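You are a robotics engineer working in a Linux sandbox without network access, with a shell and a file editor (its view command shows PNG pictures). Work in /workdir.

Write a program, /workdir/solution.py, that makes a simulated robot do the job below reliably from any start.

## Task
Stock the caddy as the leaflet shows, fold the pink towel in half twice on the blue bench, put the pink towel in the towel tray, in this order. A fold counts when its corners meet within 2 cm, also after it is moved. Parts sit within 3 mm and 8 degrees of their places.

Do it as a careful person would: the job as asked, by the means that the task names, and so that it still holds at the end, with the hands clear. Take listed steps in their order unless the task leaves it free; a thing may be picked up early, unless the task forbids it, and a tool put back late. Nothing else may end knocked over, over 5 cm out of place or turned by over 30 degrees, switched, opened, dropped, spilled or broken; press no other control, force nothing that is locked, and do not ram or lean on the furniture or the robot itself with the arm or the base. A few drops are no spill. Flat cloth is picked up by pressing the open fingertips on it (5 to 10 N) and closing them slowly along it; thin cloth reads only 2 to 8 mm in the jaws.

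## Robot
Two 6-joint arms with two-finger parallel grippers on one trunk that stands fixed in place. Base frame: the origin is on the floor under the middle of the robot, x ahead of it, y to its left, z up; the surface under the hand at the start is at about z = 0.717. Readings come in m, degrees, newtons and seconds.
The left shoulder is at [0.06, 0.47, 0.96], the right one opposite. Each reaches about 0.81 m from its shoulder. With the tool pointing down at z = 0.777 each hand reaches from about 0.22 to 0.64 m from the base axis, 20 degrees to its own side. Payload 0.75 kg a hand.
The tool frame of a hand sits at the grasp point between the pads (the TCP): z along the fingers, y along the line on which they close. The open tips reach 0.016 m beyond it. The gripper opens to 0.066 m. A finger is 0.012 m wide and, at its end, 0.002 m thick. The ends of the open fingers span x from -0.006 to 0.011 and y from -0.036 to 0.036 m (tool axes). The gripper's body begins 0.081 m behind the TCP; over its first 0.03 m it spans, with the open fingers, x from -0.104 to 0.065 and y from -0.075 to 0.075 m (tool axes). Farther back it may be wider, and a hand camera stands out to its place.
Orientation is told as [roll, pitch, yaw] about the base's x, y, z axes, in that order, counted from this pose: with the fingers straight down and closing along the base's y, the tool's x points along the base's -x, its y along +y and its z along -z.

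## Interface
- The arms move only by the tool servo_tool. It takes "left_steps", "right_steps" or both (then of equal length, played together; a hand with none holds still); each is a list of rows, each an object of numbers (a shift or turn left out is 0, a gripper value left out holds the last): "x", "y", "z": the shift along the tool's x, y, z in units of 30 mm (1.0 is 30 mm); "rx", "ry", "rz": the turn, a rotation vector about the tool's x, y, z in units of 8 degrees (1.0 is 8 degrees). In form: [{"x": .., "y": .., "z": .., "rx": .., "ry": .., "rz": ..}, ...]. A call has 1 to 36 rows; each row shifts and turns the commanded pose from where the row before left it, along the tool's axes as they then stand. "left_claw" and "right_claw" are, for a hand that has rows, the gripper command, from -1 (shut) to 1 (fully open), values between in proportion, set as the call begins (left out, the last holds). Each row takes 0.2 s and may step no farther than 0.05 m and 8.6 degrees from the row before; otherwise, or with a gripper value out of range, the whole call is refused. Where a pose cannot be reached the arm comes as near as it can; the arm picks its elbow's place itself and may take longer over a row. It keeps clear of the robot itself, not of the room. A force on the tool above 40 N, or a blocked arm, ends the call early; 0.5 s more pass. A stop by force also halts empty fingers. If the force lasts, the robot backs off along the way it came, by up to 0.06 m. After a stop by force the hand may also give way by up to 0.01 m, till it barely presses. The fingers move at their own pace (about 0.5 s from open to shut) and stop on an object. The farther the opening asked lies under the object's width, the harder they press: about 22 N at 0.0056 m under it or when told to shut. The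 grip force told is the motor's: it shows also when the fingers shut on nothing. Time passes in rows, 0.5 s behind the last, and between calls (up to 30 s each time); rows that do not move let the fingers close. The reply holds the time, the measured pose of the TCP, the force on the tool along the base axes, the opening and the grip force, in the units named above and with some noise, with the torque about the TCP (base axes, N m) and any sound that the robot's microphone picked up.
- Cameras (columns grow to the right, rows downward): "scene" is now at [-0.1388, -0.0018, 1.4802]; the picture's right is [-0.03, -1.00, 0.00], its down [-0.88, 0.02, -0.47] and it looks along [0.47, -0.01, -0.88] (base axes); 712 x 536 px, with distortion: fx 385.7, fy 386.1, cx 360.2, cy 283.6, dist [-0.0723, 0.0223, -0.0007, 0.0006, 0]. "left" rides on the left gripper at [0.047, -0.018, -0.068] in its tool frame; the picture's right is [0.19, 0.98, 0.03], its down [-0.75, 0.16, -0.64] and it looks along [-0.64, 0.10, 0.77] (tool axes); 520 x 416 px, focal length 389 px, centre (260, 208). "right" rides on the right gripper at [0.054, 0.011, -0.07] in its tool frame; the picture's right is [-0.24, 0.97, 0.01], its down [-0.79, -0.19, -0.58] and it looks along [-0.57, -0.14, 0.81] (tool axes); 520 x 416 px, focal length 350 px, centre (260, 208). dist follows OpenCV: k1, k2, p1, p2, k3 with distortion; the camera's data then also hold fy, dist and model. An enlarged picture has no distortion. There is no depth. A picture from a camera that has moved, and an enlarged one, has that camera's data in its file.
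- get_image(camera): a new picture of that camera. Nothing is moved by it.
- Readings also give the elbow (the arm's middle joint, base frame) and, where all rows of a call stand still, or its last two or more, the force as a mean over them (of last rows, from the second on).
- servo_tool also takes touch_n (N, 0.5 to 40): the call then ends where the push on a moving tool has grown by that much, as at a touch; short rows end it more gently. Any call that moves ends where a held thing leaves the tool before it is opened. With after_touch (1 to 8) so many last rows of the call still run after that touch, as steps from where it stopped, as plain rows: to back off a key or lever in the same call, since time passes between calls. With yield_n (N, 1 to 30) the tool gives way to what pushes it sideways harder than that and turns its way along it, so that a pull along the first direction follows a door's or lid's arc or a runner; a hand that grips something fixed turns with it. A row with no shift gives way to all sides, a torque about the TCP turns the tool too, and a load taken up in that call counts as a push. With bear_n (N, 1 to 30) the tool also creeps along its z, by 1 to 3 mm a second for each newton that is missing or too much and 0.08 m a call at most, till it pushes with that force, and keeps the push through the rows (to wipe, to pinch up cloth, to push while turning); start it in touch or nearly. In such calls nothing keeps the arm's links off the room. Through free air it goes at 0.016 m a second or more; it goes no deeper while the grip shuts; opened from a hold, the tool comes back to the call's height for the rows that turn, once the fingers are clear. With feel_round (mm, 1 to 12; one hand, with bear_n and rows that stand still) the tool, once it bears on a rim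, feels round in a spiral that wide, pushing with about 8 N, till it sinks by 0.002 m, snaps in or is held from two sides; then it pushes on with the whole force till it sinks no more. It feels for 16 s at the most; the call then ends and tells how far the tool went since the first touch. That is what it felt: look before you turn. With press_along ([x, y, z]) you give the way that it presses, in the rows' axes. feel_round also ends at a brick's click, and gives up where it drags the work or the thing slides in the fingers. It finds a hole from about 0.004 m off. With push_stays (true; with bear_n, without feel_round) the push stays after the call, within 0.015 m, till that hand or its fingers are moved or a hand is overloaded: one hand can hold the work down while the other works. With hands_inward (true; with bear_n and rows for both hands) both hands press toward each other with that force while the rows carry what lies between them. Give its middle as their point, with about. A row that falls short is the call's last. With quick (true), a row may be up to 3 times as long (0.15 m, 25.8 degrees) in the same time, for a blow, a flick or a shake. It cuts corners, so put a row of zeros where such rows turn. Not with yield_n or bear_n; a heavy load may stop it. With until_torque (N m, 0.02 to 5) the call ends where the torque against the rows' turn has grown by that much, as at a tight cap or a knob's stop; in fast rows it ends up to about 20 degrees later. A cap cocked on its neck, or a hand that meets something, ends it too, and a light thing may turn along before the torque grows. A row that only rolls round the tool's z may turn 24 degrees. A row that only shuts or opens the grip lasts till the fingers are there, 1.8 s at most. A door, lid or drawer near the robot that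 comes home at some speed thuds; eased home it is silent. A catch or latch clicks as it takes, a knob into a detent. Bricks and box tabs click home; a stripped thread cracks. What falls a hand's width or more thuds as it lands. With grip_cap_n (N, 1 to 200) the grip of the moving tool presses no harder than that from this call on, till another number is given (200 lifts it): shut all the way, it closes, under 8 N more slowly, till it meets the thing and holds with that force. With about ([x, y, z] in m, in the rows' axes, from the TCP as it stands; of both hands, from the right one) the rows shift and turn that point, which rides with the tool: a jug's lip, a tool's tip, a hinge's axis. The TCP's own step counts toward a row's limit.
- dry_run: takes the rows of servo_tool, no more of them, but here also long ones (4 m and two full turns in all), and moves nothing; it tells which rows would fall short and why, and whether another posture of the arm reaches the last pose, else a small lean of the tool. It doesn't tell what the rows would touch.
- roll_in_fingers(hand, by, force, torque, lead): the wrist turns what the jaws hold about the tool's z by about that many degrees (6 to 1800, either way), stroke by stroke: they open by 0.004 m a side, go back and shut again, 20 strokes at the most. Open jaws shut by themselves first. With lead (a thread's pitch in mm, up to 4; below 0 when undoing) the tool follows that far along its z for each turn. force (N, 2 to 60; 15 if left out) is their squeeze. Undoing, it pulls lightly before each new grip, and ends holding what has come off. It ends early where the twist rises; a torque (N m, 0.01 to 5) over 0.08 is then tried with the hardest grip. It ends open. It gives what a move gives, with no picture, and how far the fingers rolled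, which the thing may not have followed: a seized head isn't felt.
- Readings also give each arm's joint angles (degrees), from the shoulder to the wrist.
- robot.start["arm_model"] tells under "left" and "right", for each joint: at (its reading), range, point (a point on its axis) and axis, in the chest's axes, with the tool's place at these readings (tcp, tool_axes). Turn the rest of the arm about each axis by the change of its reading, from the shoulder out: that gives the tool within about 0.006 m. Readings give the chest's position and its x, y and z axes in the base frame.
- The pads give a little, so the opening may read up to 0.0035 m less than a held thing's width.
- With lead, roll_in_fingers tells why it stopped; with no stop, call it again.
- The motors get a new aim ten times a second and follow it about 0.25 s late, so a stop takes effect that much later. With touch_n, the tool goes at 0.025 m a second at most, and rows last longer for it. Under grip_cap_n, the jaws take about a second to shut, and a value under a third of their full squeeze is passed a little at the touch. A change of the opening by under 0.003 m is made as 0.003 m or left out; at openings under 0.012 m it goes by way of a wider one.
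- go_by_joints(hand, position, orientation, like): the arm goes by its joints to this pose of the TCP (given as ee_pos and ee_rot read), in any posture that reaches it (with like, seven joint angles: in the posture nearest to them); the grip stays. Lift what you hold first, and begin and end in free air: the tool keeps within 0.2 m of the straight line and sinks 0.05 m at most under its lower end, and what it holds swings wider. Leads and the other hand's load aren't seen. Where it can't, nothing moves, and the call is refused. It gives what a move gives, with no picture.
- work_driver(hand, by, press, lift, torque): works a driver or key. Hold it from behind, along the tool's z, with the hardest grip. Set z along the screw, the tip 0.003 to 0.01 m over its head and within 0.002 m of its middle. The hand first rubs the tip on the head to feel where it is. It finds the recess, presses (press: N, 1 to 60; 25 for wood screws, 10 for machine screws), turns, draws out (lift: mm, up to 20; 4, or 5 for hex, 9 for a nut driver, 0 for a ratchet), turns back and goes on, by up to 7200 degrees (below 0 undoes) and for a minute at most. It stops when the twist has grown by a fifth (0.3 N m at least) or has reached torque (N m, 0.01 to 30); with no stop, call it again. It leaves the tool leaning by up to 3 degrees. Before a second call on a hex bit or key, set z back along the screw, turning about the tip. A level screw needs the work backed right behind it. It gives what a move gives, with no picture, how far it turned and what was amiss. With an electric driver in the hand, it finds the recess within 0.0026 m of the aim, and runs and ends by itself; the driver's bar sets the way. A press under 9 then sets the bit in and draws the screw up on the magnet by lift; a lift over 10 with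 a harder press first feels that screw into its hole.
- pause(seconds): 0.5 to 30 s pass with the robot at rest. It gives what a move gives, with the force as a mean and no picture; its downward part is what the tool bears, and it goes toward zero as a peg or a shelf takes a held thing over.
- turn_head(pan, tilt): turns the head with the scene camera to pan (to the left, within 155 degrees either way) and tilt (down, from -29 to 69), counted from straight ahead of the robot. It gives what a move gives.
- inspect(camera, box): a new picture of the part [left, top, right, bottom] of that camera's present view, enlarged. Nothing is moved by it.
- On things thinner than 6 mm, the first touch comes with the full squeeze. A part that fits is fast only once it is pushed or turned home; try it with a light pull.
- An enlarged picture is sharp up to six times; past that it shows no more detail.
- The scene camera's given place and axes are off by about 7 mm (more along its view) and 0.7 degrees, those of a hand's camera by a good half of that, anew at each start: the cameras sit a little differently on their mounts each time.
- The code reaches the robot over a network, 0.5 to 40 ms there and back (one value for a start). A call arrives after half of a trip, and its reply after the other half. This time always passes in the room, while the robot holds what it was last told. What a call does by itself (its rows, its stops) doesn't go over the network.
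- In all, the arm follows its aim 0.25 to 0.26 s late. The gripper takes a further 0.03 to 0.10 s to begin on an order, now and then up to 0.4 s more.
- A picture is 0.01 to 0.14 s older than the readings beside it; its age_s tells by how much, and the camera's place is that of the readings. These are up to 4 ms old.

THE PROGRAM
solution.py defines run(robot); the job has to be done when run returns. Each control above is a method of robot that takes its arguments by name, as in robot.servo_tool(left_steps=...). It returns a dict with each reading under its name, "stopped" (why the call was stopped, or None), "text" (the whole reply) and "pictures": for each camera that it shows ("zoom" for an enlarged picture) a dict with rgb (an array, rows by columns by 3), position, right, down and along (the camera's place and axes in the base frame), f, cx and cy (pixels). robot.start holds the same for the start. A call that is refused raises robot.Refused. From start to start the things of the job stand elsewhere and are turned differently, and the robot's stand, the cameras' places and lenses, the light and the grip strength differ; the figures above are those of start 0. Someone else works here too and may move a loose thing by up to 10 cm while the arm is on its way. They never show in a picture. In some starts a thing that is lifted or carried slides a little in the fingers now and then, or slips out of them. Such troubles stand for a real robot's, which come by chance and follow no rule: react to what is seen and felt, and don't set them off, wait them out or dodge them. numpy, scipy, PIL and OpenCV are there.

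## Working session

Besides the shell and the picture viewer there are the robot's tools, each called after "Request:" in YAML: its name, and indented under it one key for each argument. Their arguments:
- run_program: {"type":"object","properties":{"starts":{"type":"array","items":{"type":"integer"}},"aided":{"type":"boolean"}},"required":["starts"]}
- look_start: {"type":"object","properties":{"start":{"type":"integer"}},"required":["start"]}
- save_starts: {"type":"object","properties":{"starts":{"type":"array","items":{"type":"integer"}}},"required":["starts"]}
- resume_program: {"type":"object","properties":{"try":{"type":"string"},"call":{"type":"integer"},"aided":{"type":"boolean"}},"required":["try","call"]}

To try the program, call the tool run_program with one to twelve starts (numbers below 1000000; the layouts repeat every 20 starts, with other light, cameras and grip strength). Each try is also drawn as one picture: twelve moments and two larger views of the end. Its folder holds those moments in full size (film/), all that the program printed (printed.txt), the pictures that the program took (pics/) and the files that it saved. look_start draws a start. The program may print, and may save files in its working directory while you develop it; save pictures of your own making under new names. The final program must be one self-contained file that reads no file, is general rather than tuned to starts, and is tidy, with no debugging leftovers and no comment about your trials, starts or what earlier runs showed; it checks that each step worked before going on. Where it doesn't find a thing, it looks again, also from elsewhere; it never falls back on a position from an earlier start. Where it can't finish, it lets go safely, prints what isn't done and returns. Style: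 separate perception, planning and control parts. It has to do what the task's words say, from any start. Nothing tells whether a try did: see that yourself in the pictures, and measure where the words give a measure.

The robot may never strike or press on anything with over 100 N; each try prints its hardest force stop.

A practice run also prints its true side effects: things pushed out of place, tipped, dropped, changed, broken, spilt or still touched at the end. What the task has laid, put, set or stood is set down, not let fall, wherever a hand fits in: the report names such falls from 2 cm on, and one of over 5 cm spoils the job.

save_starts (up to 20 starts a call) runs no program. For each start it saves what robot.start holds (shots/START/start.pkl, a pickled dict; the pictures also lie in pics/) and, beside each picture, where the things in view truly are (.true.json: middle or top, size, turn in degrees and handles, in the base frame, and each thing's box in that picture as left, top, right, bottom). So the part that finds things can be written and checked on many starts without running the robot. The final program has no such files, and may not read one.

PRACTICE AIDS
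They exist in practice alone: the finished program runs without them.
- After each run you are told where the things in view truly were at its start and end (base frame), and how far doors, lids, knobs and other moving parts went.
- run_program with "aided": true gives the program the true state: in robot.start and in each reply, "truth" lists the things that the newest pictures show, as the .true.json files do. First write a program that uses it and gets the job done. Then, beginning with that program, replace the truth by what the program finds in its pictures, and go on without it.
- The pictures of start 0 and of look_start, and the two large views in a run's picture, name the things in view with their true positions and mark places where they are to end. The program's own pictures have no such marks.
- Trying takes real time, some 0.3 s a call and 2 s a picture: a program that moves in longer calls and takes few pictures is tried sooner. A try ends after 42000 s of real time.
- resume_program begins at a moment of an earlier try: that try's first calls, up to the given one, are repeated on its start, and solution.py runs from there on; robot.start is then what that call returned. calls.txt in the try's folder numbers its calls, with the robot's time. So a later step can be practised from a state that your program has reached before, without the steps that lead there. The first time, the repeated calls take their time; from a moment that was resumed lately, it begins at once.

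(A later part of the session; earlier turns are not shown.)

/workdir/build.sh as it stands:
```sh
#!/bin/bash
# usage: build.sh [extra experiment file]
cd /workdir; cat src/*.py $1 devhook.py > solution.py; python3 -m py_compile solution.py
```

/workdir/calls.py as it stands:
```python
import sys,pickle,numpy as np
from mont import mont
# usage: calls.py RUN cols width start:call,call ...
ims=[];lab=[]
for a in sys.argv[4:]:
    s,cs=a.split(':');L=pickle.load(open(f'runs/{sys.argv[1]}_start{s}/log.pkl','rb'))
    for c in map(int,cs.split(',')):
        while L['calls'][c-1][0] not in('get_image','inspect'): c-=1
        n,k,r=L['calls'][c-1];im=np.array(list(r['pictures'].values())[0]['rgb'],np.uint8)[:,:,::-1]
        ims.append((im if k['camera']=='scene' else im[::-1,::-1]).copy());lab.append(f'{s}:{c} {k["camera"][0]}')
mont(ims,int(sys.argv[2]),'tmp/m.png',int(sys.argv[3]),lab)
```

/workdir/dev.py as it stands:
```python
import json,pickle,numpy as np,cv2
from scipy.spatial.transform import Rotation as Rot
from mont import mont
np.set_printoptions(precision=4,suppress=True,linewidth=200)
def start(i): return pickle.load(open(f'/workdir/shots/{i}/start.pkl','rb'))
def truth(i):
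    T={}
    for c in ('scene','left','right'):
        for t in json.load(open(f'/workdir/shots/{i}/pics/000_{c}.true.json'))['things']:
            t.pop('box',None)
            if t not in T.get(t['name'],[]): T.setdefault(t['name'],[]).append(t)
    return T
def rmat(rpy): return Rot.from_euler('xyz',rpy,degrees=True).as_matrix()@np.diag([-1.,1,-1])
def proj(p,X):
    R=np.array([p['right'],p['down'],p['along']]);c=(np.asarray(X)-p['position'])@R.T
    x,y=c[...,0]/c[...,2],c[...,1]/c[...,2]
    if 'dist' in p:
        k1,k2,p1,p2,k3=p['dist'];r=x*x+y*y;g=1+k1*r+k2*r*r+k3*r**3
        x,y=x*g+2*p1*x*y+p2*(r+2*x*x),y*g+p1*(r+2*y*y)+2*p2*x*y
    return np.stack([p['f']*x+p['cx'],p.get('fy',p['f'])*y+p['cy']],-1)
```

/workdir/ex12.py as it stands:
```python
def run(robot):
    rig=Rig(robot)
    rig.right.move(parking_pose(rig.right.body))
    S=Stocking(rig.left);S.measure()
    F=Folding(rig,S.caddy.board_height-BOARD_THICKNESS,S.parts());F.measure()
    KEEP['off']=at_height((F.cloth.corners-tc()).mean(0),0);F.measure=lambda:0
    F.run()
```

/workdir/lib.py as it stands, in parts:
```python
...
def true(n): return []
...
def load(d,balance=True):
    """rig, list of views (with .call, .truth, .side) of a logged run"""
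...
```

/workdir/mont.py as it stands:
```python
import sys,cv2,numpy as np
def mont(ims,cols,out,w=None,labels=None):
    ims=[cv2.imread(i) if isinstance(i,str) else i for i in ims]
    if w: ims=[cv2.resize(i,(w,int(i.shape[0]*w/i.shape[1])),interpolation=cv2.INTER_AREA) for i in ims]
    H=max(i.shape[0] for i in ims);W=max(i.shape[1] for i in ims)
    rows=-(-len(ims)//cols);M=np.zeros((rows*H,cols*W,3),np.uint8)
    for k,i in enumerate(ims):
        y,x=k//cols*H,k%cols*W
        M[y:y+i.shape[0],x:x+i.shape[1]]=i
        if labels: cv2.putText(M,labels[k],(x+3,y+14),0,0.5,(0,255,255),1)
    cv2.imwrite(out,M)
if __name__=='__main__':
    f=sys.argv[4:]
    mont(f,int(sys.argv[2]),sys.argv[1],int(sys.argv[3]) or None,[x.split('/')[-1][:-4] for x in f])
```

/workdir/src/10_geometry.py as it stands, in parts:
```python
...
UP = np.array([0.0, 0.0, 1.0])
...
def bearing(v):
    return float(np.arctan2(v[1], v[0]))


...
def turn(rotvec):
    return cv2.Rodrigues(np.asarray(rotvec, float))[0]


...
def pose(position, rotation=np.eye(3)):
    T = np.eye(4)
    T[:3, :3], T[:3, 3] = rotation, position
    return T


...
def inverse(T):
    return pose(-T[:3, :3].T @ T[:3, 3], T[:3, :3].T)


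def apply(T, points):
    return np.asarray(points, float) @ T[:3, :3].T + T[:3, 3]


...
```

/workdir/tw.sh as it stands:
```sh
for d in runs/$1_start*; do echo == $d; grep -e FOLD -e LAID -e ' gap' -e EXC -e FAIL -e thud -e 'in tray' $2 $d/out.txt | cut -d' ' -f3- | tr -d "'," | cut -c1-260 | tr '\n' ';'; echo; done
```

```bash
cd /workdir && cat chk_tray.py; python3 - <<'E'
import cv2,glob,numpy as np
ims=[]
for s in (19,18):
    f=sorted(glob.glob(f'shots/{s}/pics/*scene.png'))[0]; ims.append(cv2.imread(f))
h=min(i.shape[0] for i in ims)
cv2.imwrite('tmp/m.png',np.hstack([cv2.resize(i,(int(i.shape[1]*600/i.shape[0]),600)) for i in ims]))
E
python3 chk_tray.py
```

```text
from lib import *
from types import SimpleNamespace as NS
rig=Rig(FakeRobot(start(0)));b=rig.right.body
import glob
for s in range(20):
    T=[t for f in glob.glob(f'shots/{s}/pics/*.true.json') for t in (lambda j:j if isinstance(j,list) else j['things'])(json.load(open(f)))]
    try: c=np.array([t for t in T if t['name']=='pink towel'][0]['own_corners']);t=[t for t in T if t['name']=='towel tray' and 'centre' in t][0]
    except IndexError: continue
    X=unit(c[3]-c[0]);Y=np.cross(UP,X);sp=c[1]+.06*X+.03*Y
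    tray=NS(middle=np.array(t['centre']),yaw=np.radians(t.get('turn',t.get('yaw'))));W=way_into_tray(b,sp,NS(middle=sp+.08*Y,yaw=bearing(X)),tray,c[0,2])
    q=b.chain.home;Q=[]
    for P in trace_paths([[reaching(b,tips_at(sp,bearing(X))),*W]],.05)[0]: q=b.joints_for(P,q);Q.append(np.degrees(q))
    Q=np.array(Q);f=lambda P:np.degrees(np.arcsin((turn(-UP*yaw_of(P))@P[:3,2])[:2])).round().astype(int).tolist()
    try: p=f(reaching(b,tilted(tips_at(sp+.046*Y,bearing(X)),EDGE_ROLL*X),True))
    except Failure: p=None
    print(s,round(np.degrees(yaw_of(W[-1]))),p,[f(P) for P in W],np.abs(np.diff(Q,axis=0)).max().round())
0 9 [0, 4] [[5, -28], [6, -34], [0, -40], [0, -40], [0, -40]] 7.0
1 0 [0, 4] [[6, -40], [0, -40], [0, -40], [0, -40], [0, -40]] 7.0
3 -14 [0, 4] [[0, -40], [0, -40], [0, -40], [0, -40], [0, -40]] 8.0
4 -2 [0, 4] [[0, -40], [0, -40], [0, -40], [0, -40], [0, -40]] 8.0
6 5 [0, 4] [[0, -40], [0, -40], [0, -40], [0, -40], [0, -40]] 7.0
7 24 [0, 4] [[5, -28], [11, -33], [0, -40], [0, -40], [0, -40]] 7.0
8 8 [6, 4] [[5, -11], [10, -17], [10, -22], [11, -33], [12, -38]] 3.0
9 -23 [9, 4] [[9, -11], [10, -17], [5, -11], [5, -28], [6, -34]] 3.0
11 -10 [0, 4] [[5, -23], [5, -28], [0, -40], [0, -40], [0, -40]] 7.0
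12 0 [0, 4] [[0, -40], [0, -40], [0, -40], [0, -40], [0, -40]] 8.0
13 4 [0, 4] [[0, -40], [0, -40], [0, -40], [0, -40], [0, -40]] 7.0
14 10 [0, 4] [[10, -28], [11, -33], [12, -38], [0, -40], [0, -40]] 6.0
16 48 [0, 4] [[6, -34], [6, -34], [0, -40], [0, -40], [0, -40]] 9.0
17 -15 [0, 4] [[5, -23], [5, -28], [10, -28], [0, -40], [0, -40]] 6.0
18 6 [0, 4] [[5, -23], [5, -28], [0, -40], [0, -40], [0, -40]] 6.0
19 -17 [0, 4] [[5, -23], [11, -33], [10, -28], [0, -40], [0, -40]] 5.0
```

View /workdir/tmp/m.png

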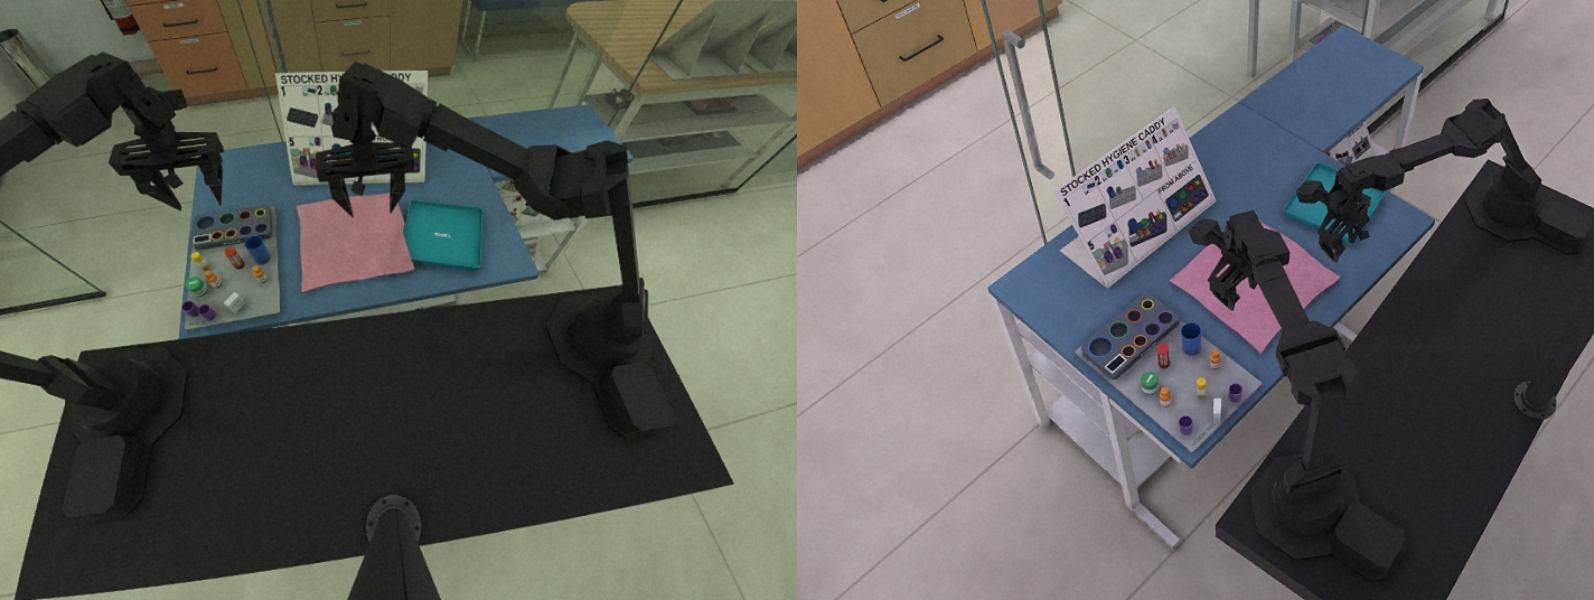

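```bash
cd /workdir && ./build.sh ex12.py
```

```text
(no output)
```

Request:
run_program:
  starts: [19,39,18]
  aided: true

```text
start 19: the program ran to its end; ended at 300 s after 172 calls; force stops 0; side effects: none; picture: runs/044_start19/film.png
truly, at the start (base frame, m): mouthwash beaker middle [0.439, 0.272, 0.769], turned -86.0 degrees; polish tub middle [0.357, 0.426, 0.755], turned -86.0 degrees; brushing timer middle [0.423, 0.332, 0.768], turned -26.0 degrees; microbrush tube middle [0.427, 0.421, 0.766], turned -171.0 degrees; mixing pot middle [0.295, 0.433, 0.753], turned -43.0 degrees; mixing pot middle [0.28, 0.393, 0.753], turned 55.0 degrees; varnish bottle middle [0.369, 0.385, 0.764], turned -30.0 degrees; varnish bottle middle [0.368, 0.267, 0.764], turned -86.0 degrees; floss dispenser middle [0.295, 0.326, 0.757], turned 139.0 degrees; pink towel middle [0.483, 0.021, 0.732], its own corners [[0.317, 0.167, 0.731], [0.347, -0.133, 0.737], [0.638, -0.121, 0.731], [0.62, 0.181, 0.731]], 100% lying open; blue bench top [0.607, 0.025, 0.728], turned -86.0 degrees; towel tray top [0.454, -0.232, 0.732], turned -107.0 degrees; hygiene set-up board middle [0.439, 0.349, 0.732], turned -86.0 degrees; towel tray middle [0.454, -0.232, 0.738], turned -107.0 degrees; hygiene caddy middle [0.552, 0.357, 0.747], turned -86.0 degrees
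truly, at the end (base frame, m): mouthwash beaker middle [0.439, 0.272, 0.769], turned -86.0 degrees; polish tub middle [0.357, 0.426, 0.755], turned -86.0 degrees; brushing timer middle [0.423, 0.332, 0.768], turned -26.0 degrees; microbrush tube middle [0.427, 0.421, 0.766], turned -171.0 degrees; mixing pot middle [0.295, 0.433, 0.753], turned -43.0 degrees; mixing pot middle [0.28, 0.393, 0.753], turned 55.0 degrees; varnish bottle middle [0.369, 0.385, 0.764], turned -30.0 degrees; varnish bottle middle [0.368, 0.267, 0.764], turned -86.0 degrees; floss dispenser middle [0.295, 0.326, 0.757], turned 139.0 degrees; pink towel middle [0.452, -0.219, 0.744], its own corners [[0.553, -0.184, 0.735], [0.558, -0.199, 0.743], [0.497, -0.149, 0.736], [0.546, -0.217, 0.735]], 28% lying open; blue bench top [0.607, 0.025, 0.728], turned -86.0 degrees; towel tray top [0.454, -0.232, 0.732], turned -106.0 degrees; towel tray middle [0.454, -0.232, 0.738], turned -106.0 degrees; hygiene set-up board middle [0.439, 0.349, 0.732], turned -86.0 degrees; hygiene caddy middle [0.552, 0.357, 0.747], turned -86.0 degrees

start 39: the program ran to its end; ended at 469 s after 288 calls; force stops 0; side effects: none; picture: runs/044_start39/film.png
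truly, at the start (base frame, m): mouthwash beaker middle [0.439, 0.272, 0.769], turned -86.0 degrees; polish tub middle [0.357, 0.426, 0.755], turned -86.0 degrees; brushing timer middle [0.423, 0.332, 0.768], turned -26.0 degrees; microbrush tube middle [0.427, 0.421, 0.766], turned -171.0 degrees; mixing pot middle [0.295, 0.433, 0.753], turned -43.0 degrees; mixing pot middle [0.28, 0.393, 0.753], turned 55.0 degrees; varnish bottle middle [0.369, 0.385, 0.764], turned -30.0 degrees; varnish bottle middle [0.368, 0.267, 0.764], turned -86.0 degrees; floss dispenser middle [0.295, 0.326, 0.757], turned 139.0 degrees; pink towel middle [0.483, 0.021, 0.732], its own corners [[0.317, 0.167, 0.731], [0.347, -0.133, 0.737], [0.638, -0.121, 0.731], [0.62, 0.181, 0.731]], 100% lying open; blue bench top [0.607, 0.025, 0.728], turned -86.0 degrees; towel tray top [0.454, -0.232, 0.732], turned -107.0 degrees; hygiene set-up board middle [0.439, 0.349, 0.732], turned -86.0 degrees; hygiene caddy middle [0.552, 0.357, 0.747], turned -86.0 degrees; towel tray middle [0.454, -0.232, 0.738], turned -107.0 degrees
truly, at the end (base frame, m): mouthwash beaker middle [0.439, 0.272, 0.769], turned -86.0 degrees; polish tub middle [0.357, 0.426, 0.755], turned -86.0 degrees; brushing timer middle [0.423, 0.332, 0.768], turned -26.0 degrees; microbrush tube middle [0.427, 0.421, 0.766], turned -171.0 degrees; mixing pot middle [0.295, 0.433, 0.753], turned -43.0 degrees; mixing pot middle [0.28, 0.393, 0.753], turned 55.0 degrees; varnish bottle middle [0.369, 0.385, 0.764], turned -30.0 degrees; varnish bottle middle [0.368, 0.267, 0.764], turned -86.0 degrees; floss dispenser middle [0.295, 0.326, 0.757], turned 139.0 degrees; pink towel middle [0.48, -0.192, 0.745], its own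 corners [[0.559, -0.142, 0.74], [0.574, -0.128, 0.744], [0.54, -0.137, 0.757], [0.556, -0.142, 0.735]], 28% lying open; blue bench top [0.607, 0.025, 0.728], turned -86.0 degrees; towel tray top [0.494, -0.182, 0.732], turned -90.0 degrees; towel tray middle [0.494, -0.182, 0.738], turned -90.0 degrees; caddy leaflet middle [0.788, -0.023, 0.858], turned -96.0 degrees; hygiene set-up board middle [0.439, 0.349, 0.732], turned -86.0 degrees; hygiene caddy middle [0.552, 0.357, 0.747], turned -86.0 degrees
the hand")
<run_path>.Failure: the towel is not in the hand

start 18: the program ran to its end; ended at 279 s after 150 calls; force stops 0; side effects: none; picture: runs/044_start18/film.png
truly, at the start (base frame, m): mouthwash beaker middle [0.498, 0.259, 0.757], turned -96.0 degrees; polish tub middle [0.508, 0.4, 0.743], turned 95.0 degrees; brushing timer middle [0.521, 0.332, 0.756], turned 154.0 degrees; microbrush tube middle [0.403, 0.347, 0.754], turned 105.0 degrees; mixing pot middle [0.38, 0.434, 0.74], turned 142.0 degrees; mixing pot middle [0.34, 0.307, 0.74], turned 101.0 degrees; varnish bottle middle [0.456, 0.41, 0.752], turned 54.0 degrees; varnish bottle middle [0.423, 0.268, 0.752], turned -96.0 degrees; floss dispenser middle [0.345, 0.367, 0.745], turned 125.0 degrees; pink towel middle [0.496, 0.004, 0.718], its own corners [[0.359, 0.179, 0.718], [0.323, -0.122, 0.719], [0.624, -0.163, 0.718], [0.66, 0.137, 0.718]], 100% lying open; blue bench top [0.619, -0.014, 0.715], turned -96.0 degrees; hygiene set-up board middle [0.511, 0.335, 0.719], turned -96.0 degrees; hygiene caddy middle [0.628, 0.322, 0.735], turned -96.0 degrees; towel tray middle [0.465, -0.328, 0.726], turned -84.0 degrees
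truly, at the end (base frame, m): mouthwash beaker middle [0.498, 0.259, 0.757], turned -96.0 degrees; polish tub middle [0.508, 0.4, 0.743], turned 95.0 degrees; brushing timer middle [0.521, 0.332, 0.756], turned 154.0 degrees; mixing pot middle [0.38, 0.434, 0.74], turned 142.0 degrees; mixing pot middle [0.34, 0.307, 0.74], turned 101.0 degrees; varnish bottle middle [0.456, 0.41, 0.752], turned 54.0 degrees; floss dispenser middle [0.345, 0.367, 0.745], turned 125.0 degrees; pink towel middle [0.461, -0.327, 0.733], its own corners [[0.517, -0.25, 0.728], [0.519, -0.249, 0.734], [0.517, -0.252, 0.739], [0.522, -0.255, 0.722]], 25% lying open; blue bench top [0.619, -0.014, 0.715], turned -96.0 degrees; towel tray top [0.465, -0.328, 0.72], turned -84.0 degrees; towel tray middle [0.465, -0.328, 0.726], turned -84.0 degrees; hygiene set-up board middle [0.511, 0.335, 0.719], turned -96.0 degrees
```

```bash
cd /workdir; bash tw.sh 044; sed -n '/corners/,$p' runs/044_start19/out.txt | cut -c1-200 | head -30
```

```text
== runs/044_start18
gap [0.0043 0.0056];FOLD1 [[-5 14 2] [6 17 6]];gap [0.0066];FOLD2 (x [-3 -3 -7] y [14 13 5] xy 14 3d 19);gap [0.0092];LAID (x [-4 -2 -5] y [5 6 3] xy 7 3d 18);in tray [-8 -5 -3] -20;
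== runs/044_start19
gap [0.0041 0.0042];FOLD1 [[-13 37 0] [57 60 0]];gap [0.0025];FAIL the towel is not in the hand;gap [0.0076];FOLD2 (x [-6 1 -73] y [39 25 50] xy 89 3d 89);gap [0.0094];LAID (x [-3 6 -67] y [34 21 51] xy 84 3d 84);in tray [0 17 -3] -10;
== runs/044_start39
gap [0.0039 0.0042];FOLD1 [[-5 12 12] [32 25 1]];gap [0.0031];FAIL the towel is not in the hand;gap [0.0029];FAIL the towel is not in the hand;gap [0.0023];FAIL the towel is not in the hand;gap [0.0042];FAIL the towel is not in the hand;gap [0.0031];FAIL the towel is not in the hand;gap [0.0039];FAIL the towel is not in the hand;gap [0.007];FOLD2 (x [0 8 -25] y [13 36 22] xy 37 3d 40);gap [0.0075];FAIL the towel is not in the hand;EXC <run_path>.Failure: the towel is not in the hand [(check_hold raise Failure("the towel is not in the h) (carry self.check_hold(stops pinch)) (put_in_tray self.carry({arm: stops} pinch 0.05)) (run step())];
[59 106s] corners 0.786 [-0.7 1.5 1.7 -3.5 10.1 11.5 -2.7 2.2 2.8 1.2 0.1 3.2] 1.779
[65 117s] survey 3 [452, -234, 743] [218, 219] -17.01 0.9739
[67 121s] corner [1, -2, -3] [2, -3, -7]
[68 121s] corner [-4, 10, -3] [-7, 10, -13]
[72 128s] press [(10.9, [3, 3, 0]), (9.5, [3, -3, 0])]
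[76 138s] closed [(12.3, [7, 4, 1]), (8.9, [6, -2, -1])]
[77 140s] gap [0.0041, 0.0042]
[81 146s] far -1 None [-3, 24, -7]
[81 146s] far 13 None [46, 39, -10]
[86 158s] FOLD1 [[-13, 37, 0], [57, 60, 0]]
[91 167s] survey 2 [397, 59, 730] [171, 321] 7.306 0.8138
[93 171s] edge -1 [-21, 1, -7]
[97 176s] press [(8.6, [1, 0, 0])]
[101 186s] closed [(10.3, [3, 12, 0])]
[102 187s] gap [0.0025]
[102 187s] FAIL the towel is not in the hand
[110 198s] survey 2 [397, 60, 730] [169, 311] 8.833 0.85
[116 209s] survey 3 [452, -234, 743] [219, 218] -16.96 0.9927
[118 212s] edge -1 [-27, -1, -15]
[122 218s] press [(10.9, [0, -2, -1])]
[125 221s] !! stopped in row 2 (right hand): the held thing left the tool; the commanded pose is now the measured one {}
[126 222s] closed [(1.8, [4, 9, 1])]
[127 224s] gap [0.0076]
[131 232s] end [0, 38] [-1, -8] [75, 105, 7]
[139 245s] FOLD2 ('x', [-6, 1, -73], 'y', [39, 25, 50], 'xy', 89, '3d', 89)
[144 254s] survey 2 [399, 11, 736] [174, 166] 8.13 0.8309
[150 265s] survey 3 [452, -234, 743] [220, 219] -16.86 0.9929
[152 268s] edge 0 [-7, -157, -14]
[156 274s] press [(10.5, [-1, -2, -2])]
[158 276s] !! stopped in row 2 (right hand): the held thing left the tool; the commanded pose is now the measured one {}
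```

```bash
cd /workdir && python3 - <<'E'
import pickle,numpy as np
L=pickle.load(open('runs/044_start39/log.pkl','rb'));last=None
for i,(n,k,r) in enumerate(L['calls']):
    for t in (r.get('truth') or []):
        if t['name']=='towel tray' and 'centre' in t:
            c=tuple(t['centre'])
            if c!=last: print(i+1,r.get('t'),n,c,t.get('turn',t.get('yaw')));last=c
E
sed -n '/corners/,$p' runs/044_start39/out.txt | cut -c1-150 | head -18; python3 calls.py 044 4 400 19:67,68,80,81,88,90 39:66,80,81,82,89,92
```

```text
1 3.8 servo_tool (0.454, -0.232, 0.738) -107.0
76 136.0 servo_tool (0.453, -0.233, 0.738) -106.0
78 138.8 servo_tool (0.453, -0.234, 0.738) -106.0
146 250.6 servo_tool (0.453, -0.233, 0.738) -106.0
147 252.2 servo_tool (0.454, -0.233, 0.738) -106.0
148 253.1 servo_tool (0.457, -0.225, 0.738) -106.0
149 254.0 servo_tool (0.459, -0.217, 0.738) -106.0
150 254.9 servo_tool (0.46, -0.208, 0.738) -106.0
151 256.1 servo_tool (0.46, -0.202, 0.738) -106.0
152 257.8 servo_tool (0.458, -0.217, 0.738) -104.0
155 262.5 servo_tool (0.459, -0.23, 0.738) -103.0
196 323.8 servo_tool (0.462, -0.227, 0.738) -103.0
197 325.3 servo_tool (0.462, -0.226, 0.738) -103.0
198 326.3 servo_tool (0.465, -0.221, 0.738) -103.0
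199 327.2 servo_tool (0.466, -0.214, 0.74) -104.0
200 328.1 servo_tool (0.469, -0.198, 0.772) -104.0
201 333.9 servo_tool (0.472, -0.218, 0.738) -99.0
205 340.2 servo_tool (0.473, -0.223, 0.738) -99.0
219 361.8 servo_tool (0.476, -0.22, 0.738) -100.0
220 363.3 servo_tool (0.476, -0.219, 0.738) -100.0
221 364.3 servo_tool (0.477, -0.214, 0.741) -100.0
222 365.2 servo_tool (0.478, -0.205, 0.752) -100.0
223 366.1 servo_tool (0.485, -0.186, 0.79) -95.0
224 367.7 servo_tool (0.487, -0.206, 0.738) -93.0
228 374.0 servo_tool (0.489, -0.213, 0.738) -92.0
243 396.4 servo_tool (0.489, -0.214, 0.738) -92.0
274 447.0 servo_tool (0.491, -0.211, 0.738) -92.0
276 449.4 servo_tool (0.493, -0.2, 0.738) -93.0
277 450.4 servo_tool (0.494, -0.187, 0.738) -93.0
278 451.8 servo_tool (0.494, -0.173, 0.738) -93.0
279 452.9 servo_tool (0.495, -0.166, 0.738) -93.0
280 454.5 servo_tool (0.494, -0.182, 0.738) -90.0
[59 107s] corners 0.7411 [-0.5 2.2 -0.2 -7.3 9.2 5.7 -2.5 0.8 3.0 1.1 -0.2 2.1] 0.7845
[67 122s] survey 4 [452, -233, 744] [220, 219] -17.32 0.9725
[69 126s] corner [2, -1, -3] [3, -3, -6]
[70 126s] corner [-4, 8, -3] [-6, 11, -12]
[74 132s] press [(9.7, [1, 5, 0]), (9.4, [0, -1, -3])]
[78 139s] closed [(7.9, [5, 1, 0]), (11.3, [3, -5, -4])]
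[79 141s] gap [0.0039, 0.0042]
[83 146s] far -8 -0.02203 [0, -1, -6]
[83 146s] far 9 None [22, 12, -6]
[88 158s] FOLD1 [[-5, 12, 12], [32, 25, 1]]
[93 168s] survey 2 [396, 48, 731] [162, 320] 9.719 0.887
[95 172s] edge -3 [-42, 4, -6]
[99 177s] press [(13.8, [1, 2, 2])]
[102 182s] !! stopped in row 2 (right hand): the held thing left the tool; the commanded pose is now the measured one {}
[103 187s] closed [(5.0, [1, 10, -1])]
[104 189s] gap [0.0031]
[104 189s] FAIL the towel is not in the hand
[112 200s] survey 2 [398, 43, 731] [159, 311] 9.005 0.9021
```

View /workdir/tmp/m.png

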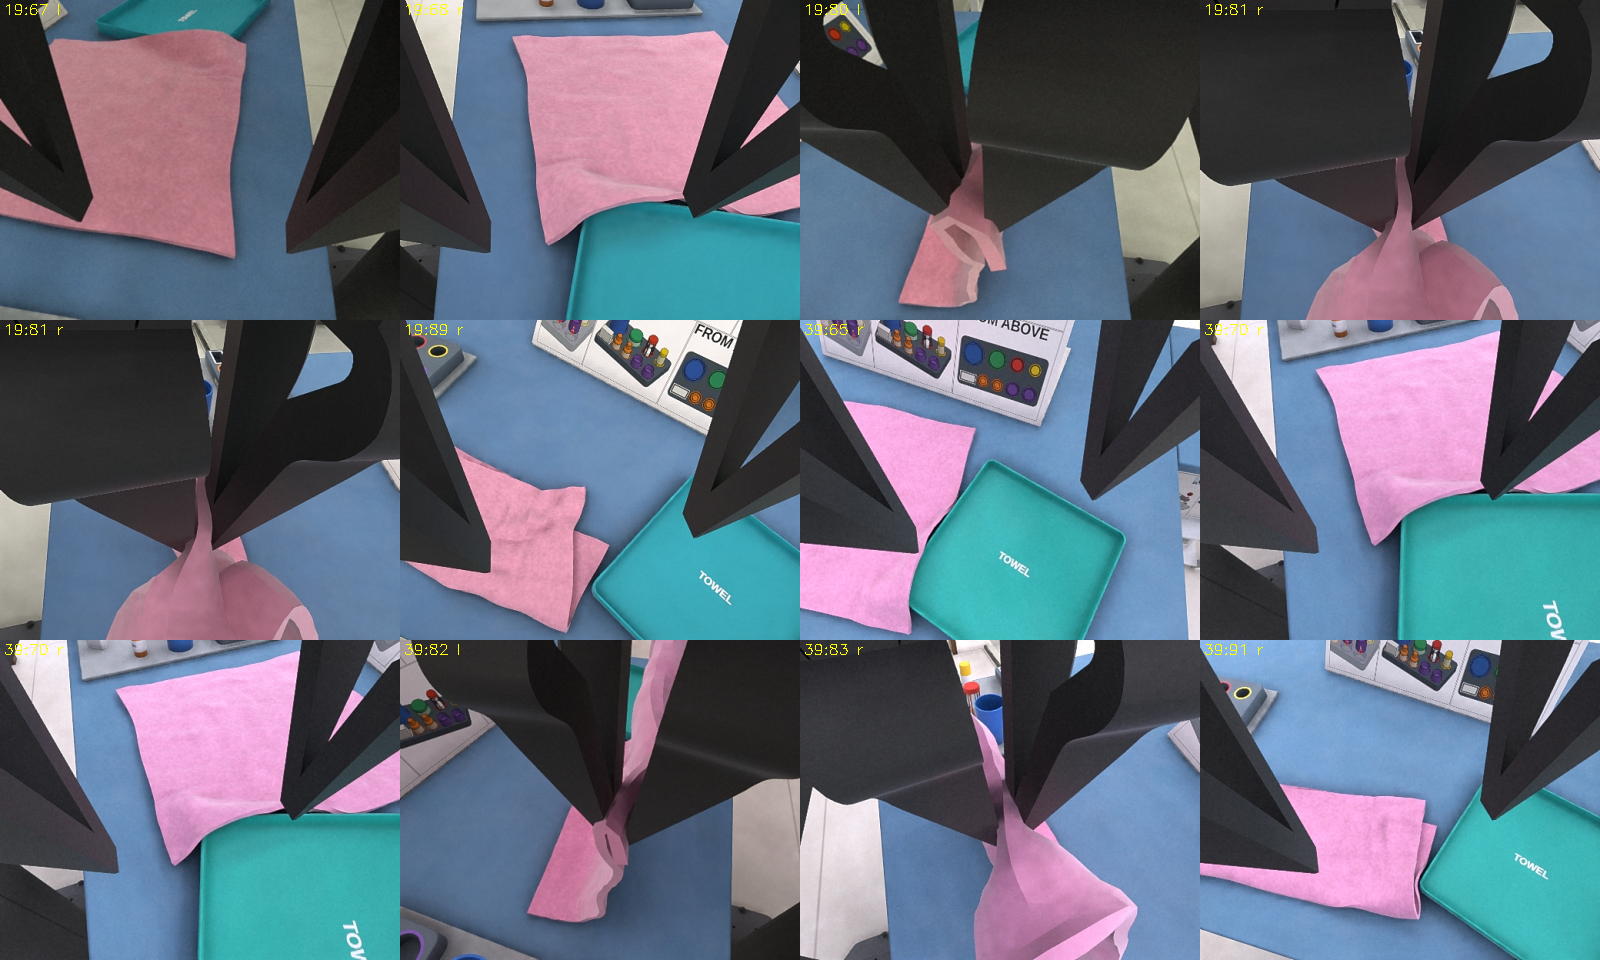

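```bash
cd /workdir && cat > an30.py <<'E'
from lib import *
import glob
D={}
for s in range(20):
    T=[t for f in glob.glob(f'shots/{s}/pics/*.true.json') for t in (lambda j:j if isinstance(j,list) else j['things'])(json.load(open(f)))]
    if not all(any(t['name']==n and 'centre' in t for t in T) for n in('towel tray','pink towel','hygiene set-up board','caddy leaflet')):
        for d in sorted(glob.glob(f'runs/*_start{s}/log.pkl')+glob.glob(f'runs/*_start{s+20}/log.pkl'))[-1:]:
            T+=[t for n,k,r in pickle.load(open(d,'rb'))['calls'] for t in (r.get('truth') or [])]
    g=lambda n:next((t for t in T if t['name']==n and 'centre' in t),None)
    c=np.array(g('pink towel')['own_corners']);t=g('towel tray');b=g('hygiene set-up board');lf=g('caddy leaflet')
    P=np.vstack([np.linspace(c[i],c[(i+1)%4],40) for i in range(4)])
    def dist(t,P):
        if t is None: return None
        F=pose(t['centre'],turn(UP*np.radians(t.get('turn',t.get('yaw')))));be=np.abs(apply(inverse(F),P)[:,:2])-np.array(t['size'][:2])/2
        return round(1e3*(np.linalg.norm(np.maximum(be,0),axis=-1)+np.minimum(be.max(-1),0)).min())
    D[s]=dict(c=c,tray=t,board=b,leaflet=lf)
    print(s,'tray',dist(t,P),'near half',dist(t,P[40:62]),'board',dist(b,P),'leaf',dist(lf,P),'towel yaw',round(np.degrees(bearing(c[3]-c[0]))),t and (t['centre'],t.get('turn',t.get('yaw')),t['size']))
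pickle.dump(D,open('tmp/layouts.pkl','wb'))
E
python3 an30.py; cat src/10_geometry.py | sed -n 1,110p
```

```text
0 tray 35 near half 41 board 38 leaf 47 towel yaw 1 ([0.433, -0.288, 0.728], -81.0, [0.216, 0.216, 0.021])
1 tray 84 near half 84 board 48 leaf 39 towel yaw 6 ([0.499, -0.364, 0.724], -90.0, [0.218, 0.218, 0.021])
2 tray -2 near half -2 board 53 leaf 61 towel yaw 7 ([0.549, -0.36, 0.722], -98.0, [0.23, 0.23, 0.02])
3 tray 24 near half 24 board 46 leaf 27 towel yaw -4 ([0.455, -0.35, 0.727], -104.0, [0.238, 0.238, 0.022])
4 tray 70 near half 81 board 39 leaf 50 towel yaw -7 ([0.444, -0.396, 0.731], -92.0, [0.213, 0.213, 0.021])
5 tray 2 near half 31 board 55 leaf 44 towel yaw 3 ([0.6, -0.324, 0.724], -119.0, [0.244, 0.244, 0.02])
6 tray 63 near half 63 board 39 leaf 52 towel yaw 7 ([0.501, -0.406, 0.728], -85.0, [0.227, 0.227, 0.021])
7 tray 15 near half 55 board 43 leaf 56 towel yaw 2 ([0.557, -0.295, 0.734], -66.0, [0.224, 0.224, 0.021])
8 tray 37 near half 76 board 44 leaf 23 towel yaw 0 ([0.557, -0.224, 0.721], -74.0, [0.237, 0.237, 0.021])
9 tray 5 near half 5 board 45 leaf 83 towel yaw 1 ([0.489, -0.211, 0.726], -110.0, [0.229, 0.229, 0.022])
10 tray 47 near half 60 board 54 leaf 75 towel yaw 0 ([0.587, -0.276, 0.731], -85.0, [0.213, 0.213, 0.019])
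11 tray 88 near half 88 board 47 leaf 51 towel yaw -10 ([0.449, -0.337, 0.722], -100.0, [0.237, 0.237, 0.02])
12 tray 22 near half 22 board 51 leaf 60 towel yaw 0 ([0.501, -0.331, 0.721], -90.0, [0.22, 0.22, 0.021])
13 tray 82 near half 83 board 41 leaf 6 towel yaw 4 ([0.487, -0.42, 0.734], -86.0, [0.228, 0.228, 0.02])
14 tray 50 near half 61 board 47 leaf 53 towel yaw 5 ([0.567, -0.314, 0.728], -80.0, [0.241, 0.241, 0.019])
15 tray 49 near half 70 board 47 leaf 69 towel yaw -5 ([0.498, -0.347, 0.734], -84.0, [0.236, 0.236, 0.021])
16 tray 25 near half 25 board 42 leaf 36 towel yaw -4 ([0.434, -0.321, 0.732], -132.0, [0.209, 0.209, 0.02])
17 tray 46 near half 46 board 45 leaf 64 towel yaw -2 ([0.511, -0.298, 0.73], -105.0, [0.218, 0.218, 0.019])
18 tray 58 near half 76 board 55 leaf 97 towel yaw -8 ([0.465, -0.328, 0.726], -84.0, [0.21, 0.21, 0.021])
19 tray -27 near half -27 board 56 leaf 44 towel yaw 3 ([0.454, -0.232, 0.738], -107.0, [0.217, 0.217, 0.021])
# ======================================================================
# Geometry and kinematics
# ======================================================================

UP = np.array([0.0, 0.0, 1.0])
FINGERS_DOWN = np.diag([-1.0, 1.0, -1.0])


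def unit(v):
    v = np.asarray(v, float)
    return v / np.maximum(np.linalg.norm(v, axis=-1, keepdims=True), 1e-12)


def wrap(angle, period=2 * np.pi):
    return (angle + period / 2) % period - period / 2


def heading(angle):
    return np.array([np.cos(angle), np.sin(angle), 0.0])


def bearing(v):
    return float(np.arctan2(v[1], v[0]))


def flat_distance(a, b):
    return float(np.hypot(a[0] - b[0], a[1] - b[1]))


def at_height(point, height):
    return np.array([point[0], point[1], height])


def turn(rotvec):
    return cv2.Rodrigues(np.asarray(rotvec, float))[0]


def rotvec(rotation):
    return Rotation.from_matrix(rotation).as_rotvec()


def pose(position, rotation=np.eye(3)):
    T = np.eye(4)
    T[:3, :3], T[:3, 3] = rotation, position
    return T


def twist(six):
    return pose(six[:3], turn(six[3:6]))


def inverse(T):
    return pose(-T[:3, :3].T @ T[:3, 3], T[:3, :3].T)


def apply(T, points):
    return np.asarray(points, float) @ T[:3, :3].T + T[:3, 3]


def shifted(T, by):
    return pose(T[:3, 3] + by, T[:3, :3])


def yaw_of(T):
    """The turn of a hand about the vertical, read from its closing line."""
    return float(np.arctan2(-T[0, 1], T[1, 1]))


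def between(A, B, share):
    """A hand pose on the way from A to B; the wrist never turns through the back."""
    yaw_a, yaw_b = yaw_of(A), yaw_of(B)
    tilt_a, tilt_b = turn(-UP * yaw_a) @ A[:3, :3], turn(-UP * yaw_b) @ B[:3, :3]
    tilt = tilt_a @ turn(share * rotvec(tilt_a.T @ tilt_b))
    return pose(A[:3, 3] + share * (B[:3, 3] - A[:3, 3]),
                turn(UP * (yaw_a + share * (yaw_b - yaw_a))) @ tilt)


def hand_rotation(yaw, lean=0.0):
    """Fingers down, turned by yaw, their tips leaning ahead about the closing line."""
    return turn(UP * yaw) @ turn([0.0, -lean, 0.0]) @ FINGERS_DOWN


def tips_at(point, yaw, lean=0.0):
    rotation = hand_rotation(yaw, lean)
    return pose(point - rotation @ TIP, rotation)


def plumb(T):
    """The hand's pose, turned about its fingertips until the fingers point straight down."""
    return tips_at(apply(T, TIP), yaw_of(T))


def circle(count):
    a = np.arange(count) * 2 * np.pi / count
    return np.stack([np.cos(a), np.sin(a), 0 * a], -1)


class Chain:
    """The six joints of one arm, from the robot's own arm model."""

    def __init__(self, model, chest):
        self.used = [i for i, axis in enumerate(model["axis"]) if np.any(axis)]
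        self.axes = unit(np.array(model["axis"])[self.used]) @ chest[:3, :3].T
        self.points = apply(chest, np.array(model["point"])[self.used])
        self.home = np.radians(model["at"])[self.used]
        self.limits = np.radians(model["range"])[self.used]
        tool = Rotation.from_matrix(np.array(model["tool_axes"]).T).as_matrix()
        self.tool = chest @ pose(model["tcp"], tool)
        self.shoulder = self.points[1]
        self.wrist_in_tool = apply(inverse(self.tool), self.points[4])
```

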